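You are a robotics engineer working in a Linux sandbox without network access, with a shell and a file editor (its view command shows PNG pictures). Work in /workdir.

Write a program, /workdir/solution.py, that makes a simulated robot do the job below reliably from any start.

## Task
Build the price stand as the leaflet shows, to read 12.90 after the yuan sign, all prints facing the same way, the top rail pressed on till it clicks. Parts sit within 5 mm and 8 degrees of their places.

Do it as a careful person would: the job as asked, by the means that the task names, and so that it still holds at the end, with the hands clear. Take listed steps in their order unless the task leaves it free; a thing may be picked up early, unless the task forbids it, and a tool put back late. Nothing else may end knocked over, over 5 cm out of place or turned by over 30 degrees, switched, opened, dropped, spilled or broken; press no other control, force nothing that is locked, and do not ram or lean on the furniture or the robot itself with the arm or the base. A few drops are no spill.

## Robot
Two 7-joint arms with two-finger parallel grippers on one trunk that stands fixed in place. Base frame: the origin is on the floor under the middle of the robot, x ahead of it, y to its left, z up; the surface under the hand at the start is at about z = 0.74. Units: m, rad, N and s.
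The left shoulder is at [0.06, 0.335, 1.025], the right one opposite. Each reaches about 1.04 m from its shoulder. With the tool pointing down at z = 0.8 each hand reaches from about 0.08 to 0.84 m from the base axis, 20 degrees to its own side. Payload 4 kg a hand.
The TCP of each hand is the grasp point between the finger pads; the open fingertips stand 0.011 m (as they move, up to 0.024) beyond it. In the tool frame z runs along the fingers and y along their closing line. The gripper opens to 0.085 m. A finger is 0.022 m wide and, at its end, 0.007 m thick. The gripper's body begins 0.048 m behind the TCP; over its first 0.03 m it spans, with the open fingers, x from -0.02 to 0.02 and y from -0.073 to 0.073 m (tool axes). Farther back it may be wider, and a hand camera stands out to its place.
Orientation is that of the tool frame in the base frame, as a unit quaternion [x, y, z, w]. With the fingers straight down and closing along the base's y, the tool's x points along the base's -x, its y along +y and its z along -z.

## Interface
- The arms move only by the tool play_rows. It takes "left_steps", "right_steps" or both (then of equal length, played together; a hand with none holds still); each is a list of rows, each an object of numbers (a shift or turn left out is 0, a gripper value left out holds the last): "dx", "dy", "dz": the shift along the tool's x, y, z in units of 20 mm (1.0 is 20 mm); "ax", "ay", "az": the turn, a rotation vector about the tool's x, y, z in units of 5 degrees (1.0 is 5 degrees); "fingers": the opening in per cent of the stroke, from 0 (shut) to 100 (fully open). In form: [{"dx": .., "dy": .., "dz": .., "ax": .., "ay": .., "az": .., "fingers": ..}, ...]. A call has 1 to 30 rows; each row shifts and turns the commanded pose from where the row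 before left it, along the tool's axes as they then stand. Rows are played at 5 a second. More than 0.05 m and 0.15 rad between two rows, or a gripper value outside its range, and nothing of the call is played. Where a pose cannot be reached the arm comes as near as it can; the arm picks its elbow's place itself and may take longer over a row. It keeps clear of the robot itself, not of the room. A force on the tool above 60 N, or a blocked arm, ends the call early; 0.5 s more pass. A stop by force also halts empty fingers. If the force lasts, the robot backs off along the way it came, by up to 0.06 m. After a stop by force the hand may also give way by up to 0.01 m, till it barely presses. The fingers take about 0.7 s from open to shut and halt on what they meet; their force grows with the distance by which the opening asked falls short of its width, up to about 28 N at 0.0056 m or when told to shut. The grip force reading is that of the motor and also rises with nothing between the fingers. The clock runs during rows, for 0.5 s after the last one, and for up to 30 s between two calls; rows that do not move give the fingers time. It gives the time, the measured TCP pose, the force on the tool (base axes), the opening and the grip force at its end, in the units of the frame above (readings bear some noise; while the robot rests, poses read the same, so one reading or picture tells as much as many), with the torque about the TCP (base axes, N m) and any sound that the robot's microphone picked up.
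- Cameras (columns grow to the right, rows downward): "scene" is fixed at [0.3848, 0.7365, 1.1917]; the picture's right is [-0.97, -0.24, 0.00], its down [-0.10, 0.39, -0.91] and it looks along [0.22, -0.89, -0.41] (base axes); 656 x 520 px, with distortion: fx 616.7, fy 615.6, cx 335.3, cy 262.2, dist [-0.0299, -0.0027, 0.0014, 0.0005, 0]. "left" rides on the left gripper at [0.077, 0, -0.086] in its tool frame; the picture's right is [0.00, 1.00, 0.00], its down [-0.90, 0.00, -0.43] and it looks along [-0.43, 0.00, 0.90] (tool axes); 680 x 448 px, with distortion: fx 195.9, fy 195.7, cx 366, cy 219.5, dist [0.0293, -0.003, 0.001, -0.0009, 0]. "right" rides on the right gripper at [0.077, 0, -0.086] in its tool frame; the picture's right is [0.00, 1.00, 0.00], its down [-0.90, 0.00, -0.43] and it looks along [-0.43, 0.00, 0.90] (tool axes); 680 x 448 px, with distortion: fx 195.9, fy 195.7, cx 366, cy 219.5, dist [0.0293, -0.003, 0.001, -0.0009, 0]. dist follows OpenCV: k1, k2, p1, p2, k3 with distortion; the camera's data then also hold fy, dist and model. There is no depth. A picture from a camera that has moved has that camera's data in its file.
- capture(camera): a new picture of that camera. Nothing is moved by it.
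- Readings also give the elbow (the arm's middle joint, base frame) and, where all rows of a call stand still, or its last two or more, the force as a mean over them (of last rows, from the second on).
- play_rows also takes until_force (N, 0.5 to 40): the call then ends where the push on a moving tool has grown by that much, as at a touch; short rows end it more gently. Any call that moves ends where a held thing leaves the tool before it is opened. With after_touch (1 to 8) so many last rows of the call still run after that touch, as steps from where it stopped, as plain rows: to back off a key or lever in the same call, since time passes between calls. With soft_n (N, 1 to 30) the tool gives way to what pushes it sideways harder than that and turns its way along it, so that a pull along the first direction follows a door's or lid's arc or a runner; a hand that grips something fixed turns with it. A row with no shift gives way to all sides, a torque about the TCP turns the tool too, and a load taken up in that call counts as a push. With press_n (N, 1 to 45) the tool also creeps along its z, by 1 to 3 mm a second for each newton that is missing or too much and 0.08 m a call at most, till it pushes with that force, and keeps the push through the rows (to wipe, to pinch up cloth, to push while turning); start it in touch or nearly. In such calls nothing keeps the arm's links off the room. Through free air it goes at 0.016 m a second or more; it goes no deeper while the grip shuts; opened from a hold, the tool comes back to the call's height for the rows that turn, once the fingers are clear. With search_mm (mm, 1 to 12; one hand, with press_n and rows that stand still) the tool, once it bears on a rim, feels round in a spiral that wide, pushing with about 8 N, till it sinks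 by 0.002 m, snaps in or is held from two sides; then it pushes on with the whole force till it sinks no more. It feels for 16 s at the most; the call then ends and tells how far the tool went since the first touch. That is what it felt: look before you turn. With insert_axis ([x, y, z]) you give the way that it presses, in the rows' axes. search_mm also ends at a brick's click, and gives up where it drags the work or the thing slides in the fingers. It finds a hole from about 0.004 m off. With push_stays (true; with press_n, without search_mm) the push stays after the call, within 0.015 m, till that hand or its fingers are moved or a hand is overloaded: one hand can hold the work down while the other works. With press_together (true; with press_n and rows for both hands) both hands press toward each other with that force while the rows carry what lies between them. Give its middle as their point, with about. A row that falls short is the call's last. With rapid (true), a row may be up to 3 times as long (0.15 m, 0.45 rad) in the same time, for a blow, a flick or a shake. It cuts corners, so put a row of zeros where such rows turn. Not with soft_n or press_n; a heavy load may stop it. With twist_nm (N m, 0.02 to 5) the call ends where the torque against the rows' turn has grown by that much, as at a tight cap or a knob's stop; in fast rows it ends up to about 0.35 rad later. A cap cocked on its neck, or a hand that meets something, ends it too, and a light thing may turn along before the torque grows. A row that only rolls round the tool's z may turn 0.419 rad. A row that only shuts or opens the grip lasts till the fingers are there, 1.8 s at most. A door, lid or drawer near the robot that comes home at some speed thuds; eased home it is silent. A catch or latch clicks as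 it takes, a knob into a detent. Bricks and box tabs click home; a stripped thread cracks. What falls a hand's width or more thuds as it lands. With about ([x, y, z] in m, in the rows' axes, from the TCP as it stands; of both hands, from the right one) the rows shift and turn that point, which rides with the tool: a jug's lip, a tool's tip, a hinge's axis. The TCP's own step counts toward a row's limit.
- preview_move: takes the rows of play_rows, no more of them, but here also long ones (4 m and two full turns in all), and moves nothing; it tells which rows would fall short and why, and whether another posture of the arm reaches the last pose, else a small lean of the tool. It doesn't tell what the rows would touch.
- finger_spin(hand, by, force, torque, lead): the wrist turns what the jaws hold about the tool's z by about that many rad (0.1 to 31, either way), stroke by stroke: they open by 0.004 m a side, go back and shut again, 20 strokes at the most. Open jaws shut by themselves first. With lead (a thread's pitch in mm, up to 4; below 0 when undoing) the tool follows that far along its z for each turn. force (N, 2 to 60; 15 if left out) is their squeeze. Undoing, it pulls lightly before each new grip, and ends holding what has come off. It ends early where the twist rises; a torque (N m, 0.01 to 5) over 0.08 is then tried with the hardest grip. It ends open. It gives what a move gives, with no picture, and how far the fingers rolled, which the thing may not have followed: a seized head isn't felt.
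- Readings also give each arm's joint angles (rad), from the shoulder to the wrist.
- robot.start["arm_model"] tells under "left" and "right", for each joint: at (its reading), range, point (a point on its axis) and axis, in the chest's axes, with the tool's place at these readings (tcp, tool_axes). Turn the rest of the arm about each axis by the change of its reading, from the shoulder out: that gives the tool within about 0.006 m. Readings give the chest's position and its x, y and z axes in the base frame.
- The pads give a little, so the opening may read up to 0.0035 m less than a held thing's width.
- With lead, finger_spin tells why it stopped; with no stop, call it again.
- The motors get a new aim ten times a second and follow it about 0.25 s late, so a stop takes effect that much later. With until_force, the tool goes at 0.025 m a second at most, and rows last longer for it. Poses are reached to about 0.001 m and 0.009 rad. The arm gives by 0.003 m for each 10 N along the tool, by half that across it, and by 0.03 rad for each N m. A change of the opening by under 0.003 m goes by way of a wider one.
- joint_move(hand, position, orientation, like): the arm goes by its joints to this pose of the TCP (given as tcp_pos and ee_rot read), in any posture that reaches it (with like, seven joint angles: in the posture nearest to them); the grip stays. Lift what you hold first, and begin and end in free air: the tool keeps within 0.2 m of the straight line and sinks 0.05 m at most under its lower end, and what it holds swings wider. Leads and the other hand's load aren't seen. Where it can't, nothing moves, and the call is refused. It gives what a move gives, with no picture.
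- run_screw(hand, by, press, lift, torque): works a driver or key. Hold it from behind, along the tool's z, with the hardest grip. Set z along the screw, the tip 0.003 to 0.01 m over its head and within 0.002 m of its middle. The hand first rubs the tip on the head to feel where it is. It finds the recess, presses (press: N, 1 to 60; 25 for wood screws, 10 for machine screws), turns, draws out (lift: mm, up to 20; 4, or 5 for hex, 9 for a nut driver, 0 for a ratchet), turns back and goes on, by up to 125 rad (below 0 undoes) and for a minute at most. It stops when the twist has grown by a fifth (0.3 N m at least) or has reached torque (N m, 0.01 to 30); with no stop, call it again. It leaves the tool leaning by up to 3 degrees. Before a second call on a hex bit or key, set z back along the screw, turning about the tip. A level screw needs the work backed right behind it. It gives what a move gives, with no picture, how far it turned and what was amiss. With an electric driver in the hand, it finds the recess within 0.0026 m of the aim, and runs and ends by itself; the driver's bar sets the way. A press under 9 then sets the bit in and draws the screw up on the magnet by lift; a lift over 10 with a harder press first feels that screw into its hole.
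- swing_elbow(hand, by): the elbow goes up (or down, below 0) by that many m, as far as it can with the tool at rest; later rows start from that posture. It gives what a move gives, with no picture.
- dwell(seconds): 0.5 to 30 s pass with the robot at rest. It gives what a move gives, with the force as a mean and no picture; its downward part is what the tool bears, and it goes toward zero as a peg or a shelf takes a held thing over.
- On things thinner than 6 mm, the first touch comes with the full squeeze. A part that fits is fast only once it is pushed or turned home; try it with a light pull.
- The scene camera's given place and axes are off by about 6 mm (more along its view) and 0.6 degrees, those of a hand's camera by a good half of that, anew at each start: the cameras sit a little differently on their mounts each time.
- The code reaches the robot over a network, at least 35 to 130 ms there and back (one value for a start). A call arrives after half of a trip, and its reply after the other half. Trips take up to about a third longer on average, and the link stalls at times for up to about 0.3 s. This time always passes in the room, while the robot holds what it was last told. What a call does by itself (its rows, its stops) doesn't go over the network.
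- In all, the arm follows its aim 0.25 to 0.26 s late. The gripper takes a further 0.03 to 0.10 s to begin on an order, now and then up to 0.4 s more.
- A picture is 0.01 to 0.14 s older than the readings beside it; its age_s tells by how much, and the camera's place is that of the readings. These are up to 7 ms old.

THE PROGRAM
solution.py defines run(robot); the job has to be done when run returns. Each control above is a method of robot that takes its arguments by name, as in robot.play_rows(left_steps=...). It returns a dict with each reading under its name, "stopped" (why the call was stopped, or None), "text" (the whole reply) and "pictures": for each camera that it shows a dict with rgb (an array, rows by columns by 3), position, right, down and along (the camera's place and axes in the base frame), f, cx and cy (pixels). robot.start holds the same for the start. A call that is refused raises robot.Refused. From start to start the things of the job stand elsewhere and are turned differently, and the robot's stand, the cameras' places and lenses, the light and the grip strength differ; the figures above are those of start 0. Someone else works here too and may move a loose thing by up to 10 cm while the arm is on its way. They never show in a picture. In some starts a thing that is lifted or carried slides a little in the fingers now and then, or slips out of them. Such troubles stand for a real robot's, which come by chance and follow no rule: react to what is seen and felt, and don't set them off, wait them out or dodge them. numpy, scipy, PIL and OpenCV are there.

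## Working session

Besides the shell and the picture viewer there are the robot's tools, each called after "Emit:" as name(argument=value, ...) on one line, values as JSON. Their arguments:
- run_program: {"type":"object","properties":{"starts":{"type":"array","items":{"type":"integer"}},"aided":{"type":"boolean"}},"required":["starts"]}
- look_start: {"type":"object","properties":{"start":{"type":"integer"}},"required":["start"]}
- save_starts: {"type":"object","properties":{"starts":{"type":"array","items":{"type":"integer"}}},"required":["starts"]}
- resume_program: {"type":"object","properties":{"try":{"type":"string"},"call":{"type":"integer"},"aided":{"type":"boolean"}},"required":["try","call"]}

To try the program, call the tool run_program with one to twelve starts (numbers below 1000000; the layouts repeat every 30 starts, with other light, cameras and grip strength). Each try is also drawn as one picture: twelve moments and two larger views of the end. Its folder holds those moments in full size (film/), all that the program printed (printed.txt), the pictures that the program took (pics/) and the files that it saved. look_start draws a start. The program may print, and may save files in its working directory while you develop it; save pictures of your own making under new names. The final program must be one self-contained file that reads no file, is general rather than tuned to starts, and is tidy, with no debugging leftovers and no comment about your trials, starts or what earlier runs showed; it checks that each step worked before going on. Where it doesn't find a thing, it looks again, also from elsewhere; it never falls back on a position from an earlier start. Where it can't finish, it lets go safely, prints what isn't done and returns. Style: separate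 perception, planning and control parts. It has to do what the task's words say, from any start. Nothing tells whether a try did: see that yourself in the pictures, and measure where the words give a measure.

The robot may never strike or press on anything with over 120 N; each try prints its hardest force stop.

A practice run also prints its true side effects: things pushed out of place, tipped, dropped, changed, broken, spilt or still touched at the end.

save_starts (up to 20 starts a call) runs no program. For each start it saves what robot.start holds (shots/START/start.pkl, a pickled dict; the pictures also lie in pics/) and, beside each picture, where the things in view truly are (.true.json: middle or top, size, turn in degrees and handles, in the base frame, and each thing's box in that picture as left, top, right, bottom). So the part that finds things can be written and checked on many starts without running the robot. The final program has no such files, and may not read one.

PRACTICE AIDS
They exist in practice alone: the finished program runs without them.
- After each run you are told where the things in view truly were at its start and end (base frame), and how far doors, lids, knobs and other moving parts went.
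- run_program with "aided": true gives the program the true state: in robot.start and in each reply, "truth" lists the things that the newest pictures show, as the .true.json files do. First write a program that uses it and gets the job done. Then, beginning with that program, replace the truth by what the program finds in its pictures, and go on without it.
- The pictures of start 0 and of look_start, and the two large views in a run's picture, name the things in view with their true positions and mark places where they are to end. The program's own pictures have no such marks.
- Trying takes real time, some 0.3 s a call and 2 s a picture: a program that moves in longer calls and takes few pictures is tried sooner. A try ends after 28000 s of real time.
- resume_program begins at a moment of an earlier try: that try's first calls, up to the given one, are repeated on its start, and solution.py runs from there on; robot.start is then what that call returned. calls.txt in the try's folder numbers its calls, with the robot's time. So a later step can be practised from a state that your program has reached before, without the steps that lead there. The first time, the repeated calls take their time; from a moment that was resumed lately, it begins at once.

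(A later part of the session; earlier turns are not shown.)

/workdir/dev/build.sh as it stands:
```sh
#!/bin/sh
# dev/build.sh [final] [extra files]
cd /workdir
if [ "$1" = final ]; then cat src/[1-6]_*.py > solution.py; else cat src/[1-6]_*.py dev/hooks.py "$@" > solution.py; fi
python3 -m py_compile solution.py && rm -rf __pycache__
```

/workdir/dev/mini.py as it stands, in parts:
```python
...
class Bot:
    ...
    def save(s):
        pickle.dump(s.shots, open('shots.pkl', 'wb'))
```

Emit:
run_program(starts=[524,482,486])

```text
start 524: the program ran to its end; ended at 854 s after 503 calls; force stops 0; side effects: none; picture: runs/045_start524/film.png
truly, at the start (base frame, m): price stand foot middle [0.549, -0.03, 0.766], turned -138.0 degrees; square pole middle [0.605, 0.12, 0.788], turned -90.0 degrees; figure cassette middle [0.79, 0.21, 0.796], turned -90.0 degrees; yuan sign tile middle [0.6, -0.31, 0.777], turned -90.0 degrees; figure one tile middle [0.75, -0.19, 0.777], turned -90.0 degrees; figure two tile middle [0.675, -0.25, 0.777], turned -90.0 degrees; figure nine tile middle [0.6, -0.19, 0.777], turned -90.0 degrees; figure nought tile middle [0.675, -0.19, 0.777], turned -90.0 degrees; sale star middle [0.751, -0.295, 0.784], turned -90.0 degrees; name plate middle [0.605, 0.24, 0.764], turned -90.0 degrees; top rail middle [0.717, -0.032, 0.752], turned -71.0 degrees; figure five tile middle [0.6, -0.25, 0.777], turned -90.0 degrees; figure seven tile middle [0.675, -0.31, 0.777], turned -90.0 degrees
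truly, at the end (base frame, m): price stand foot middle [0.549, -0.03, 0.766], turned -138.0 degrees; square pole middle [0.605, 0.12, 0.788], turned -90.0 degrees; figure cassette middle [0.79, 0.21, 0.796], turned -90.0 degrees; yuan sign tile middle [0.6, -0.31, 0.777], turned -90.0 degrees; figure one tile middle [0.75, -0.19, 0.777], turned -90.0 degrees; figure two tile middle [0.516, -0.249, 0.742], turned -85.0 degrees; figure nine tile middle [0.6, -0.19, 0.777], turned -90.0 degrees; figure nought tile middle [0.675, -0.19, 0.777], turned -90.0 degrees; sale star middle [0.751, -0.295, 0.784], turned -90.0 degrees; name plate middle [0.507, 0.235, 0.742], turned -101.0 degrees; top rail middle [0.717, -0.032, 0.752], turned -71.0 degrees; figure five tile middle [0.6, -0.25, 0.777], turned -90.0 degrees; figure seven tile middle [0.675, -0.31, 0.777], turned -90.0 degrees; cup price ticket middle [0.695, 0.41, 0.767], turned -180.0 degrees; shelf divider middle [0.715, 0.455, 0.791], turned 0.0 degrees
Stopped (pick-up test only). Not done: foot, name plate, pole, cassette, tile yuan, tile 1, tile 2, tile 9, tile 0, top rail, star.

start 482: the program ran to its end; ended at 914 s after 526 calls; force stops 0; side effects: none; picture: runs/045_start482/film.png
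truly, at the start (base frame, m): price stand foot middle [0.494, -0.031, 0.766], turned 86.0 degrees; square pole middle [0.605, 0.17, 0.788], turned -90.0 degrees; figure cassette middle [0.79, 0.26, 0.796], turned -90.0 degrees; yuan sign tile middle [0.6, -0.26, 0.777], turned -90.0 degrees; figure one tile middle [0.75, -0.14, 0.777], turned -90.0 degrees; figure two tile middle [0.675, -0.2, 0.777], turned -90.0 degrees; figure nine tile middle [0.6, -0.14, 0.777], turned -90.0 degrees; figure nought tile middle [0.675, -0.14, 0.777], turned -90.0 degrees; sale star middle [0.751, -0.245, 0.784], turned -90.0 degrees; name plate middle [0.605, 0.29, 0.764], turned -90.0 degrees; top rail middle [0.581, 0.099, 0.752], turned -175.0 degrees; figure five tile middle [0.6, -0.2, 0.777], turned -90.0 degrees; figure seven tile middle [0.675, -0.26, 0.777], turned -90.0 degrees; cup price ticket middle [0.695, 0.46, 0.767], turned -180.0 degrees
truly, at the end (base frame, m): price stand foot middle [0.494, -0.031, 0.766], turned 86.0 degrees; square pole middle [0.605, 0.17, 0.788], turned -90.0 degrees; figure cassette middle [0.79, 0.26, 0.796], turned -90.0 degrees; yuan sign tile middle [0.6, -0.26, 0.777], turned -90.0 degrees; figure one tile middle [0.75, -0.14, 0.777], turned -90.0 degrees; figure two tile middle [0.501, -0.177, 0.742], turned -86.0 degrees; figure nine tile middle [0.6, -0.14, 0.777], turned -90.0 degrees; figure nought tile middle [0.675, -0.14, 0.777], turned -90.0 degrees; sale star middle [0.751, -0.245, 0.784], turned -90.0 degrees; name plate middle [0.512, 0.237, 0.742], turned -101.0 degrees; top rail middle [0.581, 0.099, 0.752], turned -175.0 degrees; figure five tile middle [0.6, -0.2, 0.777], turned -90.0 degrees; figure seven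 tile middle [0.675, -0.26, 0.777], turned -90.0 degrees; cup price ticket middle [0.695, 0.46, 0.767], turned -180.0 degrees; green paper cup middle [0.605, 0.627, 0.765], turned -105.0 degrees; shelf divider middle [0.715, 0.505, 0.791], turned 0.0 degrees
Stopped (pick-up test only). Not done: foot, name plate, pole, cassette, tile yuan, tile 1, tile 2, tile 9, tile 0, top rail, star.

start 486: the program ran to its end; ended at 807 s after 493 calls; force stops 0; side effects: none; picture: runs/045_start486/film.png
truly, at the start (base frame, m): price stand foot middle [0.499, -0.036, 0.766], turned 75.0 degrees; square pole middle [0.605, 0.12, 0.788], turned -90.0 degrees; figure cassette middle [0.79, 0.21, 0.796], turned -90.0 degrees; yuan sign tile middle [0.6, -0.31, 0.777], turned -90.0 degrees; figure one tile middle [0.75, -0.19, 0.777], turned -90.0 degrees; figure two tile middle [0.675, -0.25, 0.777], turned -90.0 degrees; figure nine tile middle [0.6, -0.19, 0.777], turned -90.0 degrees; figure nought tile middle [0.675, -0.19, 0.777], turned -90.0 degrees; sale star middle [0.751, -0.295, 0.784], turned -90.0 degrees; name plate middle [0.605, 0.24, 0.764], turned -90.0 degrees; top rail middle [0.507, 0.303, 0.752], turned -83.0 degrees; figure five tile middle [0.6, -0.25, 0.777], turned -90.0 degrees; figure seven tile middle [0.675, -0.31, 0.777], turned -90.0 degrees; cup price ticket middle [0.695, 0.41, 0.767], turned -180.0 degrees; shelf divider middle [0.715, 0.455, 0.791], turned 0.0 degrees
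truly, at the end (base frame, m): price stand foot middle [0.499, -0.036, 0.766], turned 75.0 degrees; square pole middle [0.605, 0.12, 0.788], turned -90.0 degrees; figure cassette middle [0.79, 0.21, 0.796], turned -90.0 degrees; yuan sign tile middle [0.6, -0.31, 0.777], turned -90.0 degrees; figure one tile middle [0.75, -0.19, 0.777], turned -90.0 degrees; figure two tile middle [0.506, -0.244, 0.742], turned -125.0 degrees; figure nine tile middle [0.6, -0.19, 0.777], turned -90.0 degrees; figure nought tile middle [0.675, -0.19, 0.777], turned -90.0 degrees; sale star middle [0.751, -0.295, 0.784], turned -90.0 degrees; name plate middle [0.425, 0.214, 0.742], turned -100.0 degrees; top rail middle [0.507, 0.303, 0.752], turned -83.0 degrees; figure five tile middle [0.6, -0.25, 0.777], turned -90.0 degrees; figure seven tile middle [0.675, -0.31, 0.777], turned -90.0 degrees; green paper cup middle [0.605, 0.577, 0.765], turned -105.0 degrees; cup price ticket middle [0.695, 0.41, 0.767], turned -180.0 degrees; shelf divider middle [0.715, 0.455, 0.791], turned 0.0 degrees
Stopped (pick-up test only). Not done: foot, name plate, pole, cassette, tile yuan, tile 1, tile 2, tile 9, tile 0, top rail, star.
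```

```bash
cd /workdir && cp /tmp/solution_042.py solution.py; for f in runs/045_start*/log.txt; do echo "## $f"; grep "RESULT\|TRY" $f | cut -c9- | sed 's/  */ /g;s/RESULT //;s/tile 2 //;s/name plate /P /' | tr '\n' ';'; echo; grep "confirm tile 2" $f | sed 's/.*sup \([0-9.]*\).*/\1/' | tr '\n' ' '; echo; done
```

```text
## runs/045_start482/log.txt
TRY tilt -0.0 89.6 z 745.7;TRY tilt -0.0 -0.0 z 744.1;ok level 0.0;TRY tilt -0.0 0.0 z 743.4;ok level 0.0;TRY tilt -0.0 -0.0 z 743.6;ok level 0.0;fail the tile 2 left the fingers;TRY tilt -0.0 0.0 z 743.8;ok level 0.0;TRY tilt 0.0 -0.0 z 744.1;ok level -0.1;TRY tilt -0.0 -0.0 z 743.5;ok level 0.1;fail the tile 2 left the fingers;TRY tilt 0.0 0.0 z 744.1;ok level -0.1;TRY tilt -0.0 0.0 z 743.5;ok level 0.1;TRY tilt -0.0 0.0 z 744.0;ok level 0.3;TRY tilt -0.0 0.0 z 743.8;ok level -0.0;TRY tilt -0.0 0.0 z 743.9;ok level 0.1;TRY tilt -0.0 0.0 z 744.2;ok level -0.1;TRY P tilt 0.0 89.7 z 745.9;TRY P tilt -0.0 0.1 z 743.3;ok P level 0.0;TRY P tilt -0.0 -0.0 z 743.6;ok P level -0.2;TRY P tilt 0.0 0.1 z 743.6;ok P level 0.0;
0.82 0.71 0.72 0.71 0.70 0.73 0.72 0.72 0.71 0.73 0.69 0.71 0.71 
## runs/045_start486/log.txt
TRY tilt 0.0 89.9 z 745.9;TRY tilt -0.0 0.0 z 743.9;ok level 0.0;TRY tilt 0.0 0.0 z 743.4;ok level 0.0;fail the tile 2 left the fingers;TRY tilt -0.0 0.0 z 743.8;ok level -0.1;fail the tile 2 left the fingers;TRY tilt -0.0 0.0 z 743.7;ok level -0.0;TRY tilt 0.0 0.0 z 743.7;ok level -0.0;TRY tilt 0.0 -0.0 z 743.5;ok level -0.0;TRY tilt -0.0 0.0 z 744.0;ok level -0.1;TRY tilt -0.0 0.0 z 743.4;ok level 0.3;TRY tilt -0.0 0.0 z 743.8;ok level 0.0;fail the tile 2 left the fingers;TRY tilt -0.0 0.0 z 744.0;ok level 0.1;TRY tilt 0.0 0.0 z 743.5;ok level 0.2;TRY tilt -0.0 -0.0 z 744.1;ok level -0.1;TRY P tilt 0.0 89.5 z 746.1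;TRY P tilt -0.0 -0.0 z 742.6;ok P level 0.1;fail P the name plate left the fingers;TRY P tilt -0.1 -0.0 z 742.2;ok P level 0.0;TRY P tilt -0.0 -0.0 z 743.4;ok P level -0.4;
0.78 0.70 0.70 0.70 0.69 0.71 0.71 0.71 0.70 0.70 0.71 0.69 0.69 
## runs/045_start524/log.txt
TRY tilt 0.0 89.8 z 745.9;TRY tilt -0.0 -0.0 z 744.1;ok level -0.0;TRY tilt -0.0 -0.0 z 744.1;ok level 0.1;TRY tilt 0.0 0.0 z 744.0;ok level 0.1;TRY tilt -0.0 0.0 z 744.0;ok level -0.0;TRY tilt -0.0 -0.0 z 744.2;ok level 0.0;TRY tilt -0.0 -0.0 z 744.0;ok level 0.1;TRY tilt -0.0 -0.0 z 744.2;ok level -0.0;TRY tilt -0.0 -0.0 z 743.9;ok level 0.1;TRY tilt 0.0 0.0 z 743.9;ok level -0.0;TRY tilt -0.0 0.0 z 743.8;ok level 0.0;TRY tilt 0.0 -0.0 z 744.2;ok level 0.1;TRY tilt -0.0 0.0 z 743.4;ok level -0.2;TRY P tilt -0.0 89.5 z 746.1;TRY P tilt 0.1 0.0 z 744.1;ok P level 0.1;TRY P tilt -0.0 -0.0 z 743.6;ok P level 0.1;TRY P tilt 0.0 0.1 z 743.6;ok P level 0.0;
0.83 0.71 0.71 0.72 0.72 0.71 0.73 0.73 0.72 0.72 0.71 0.71 0.71 
```

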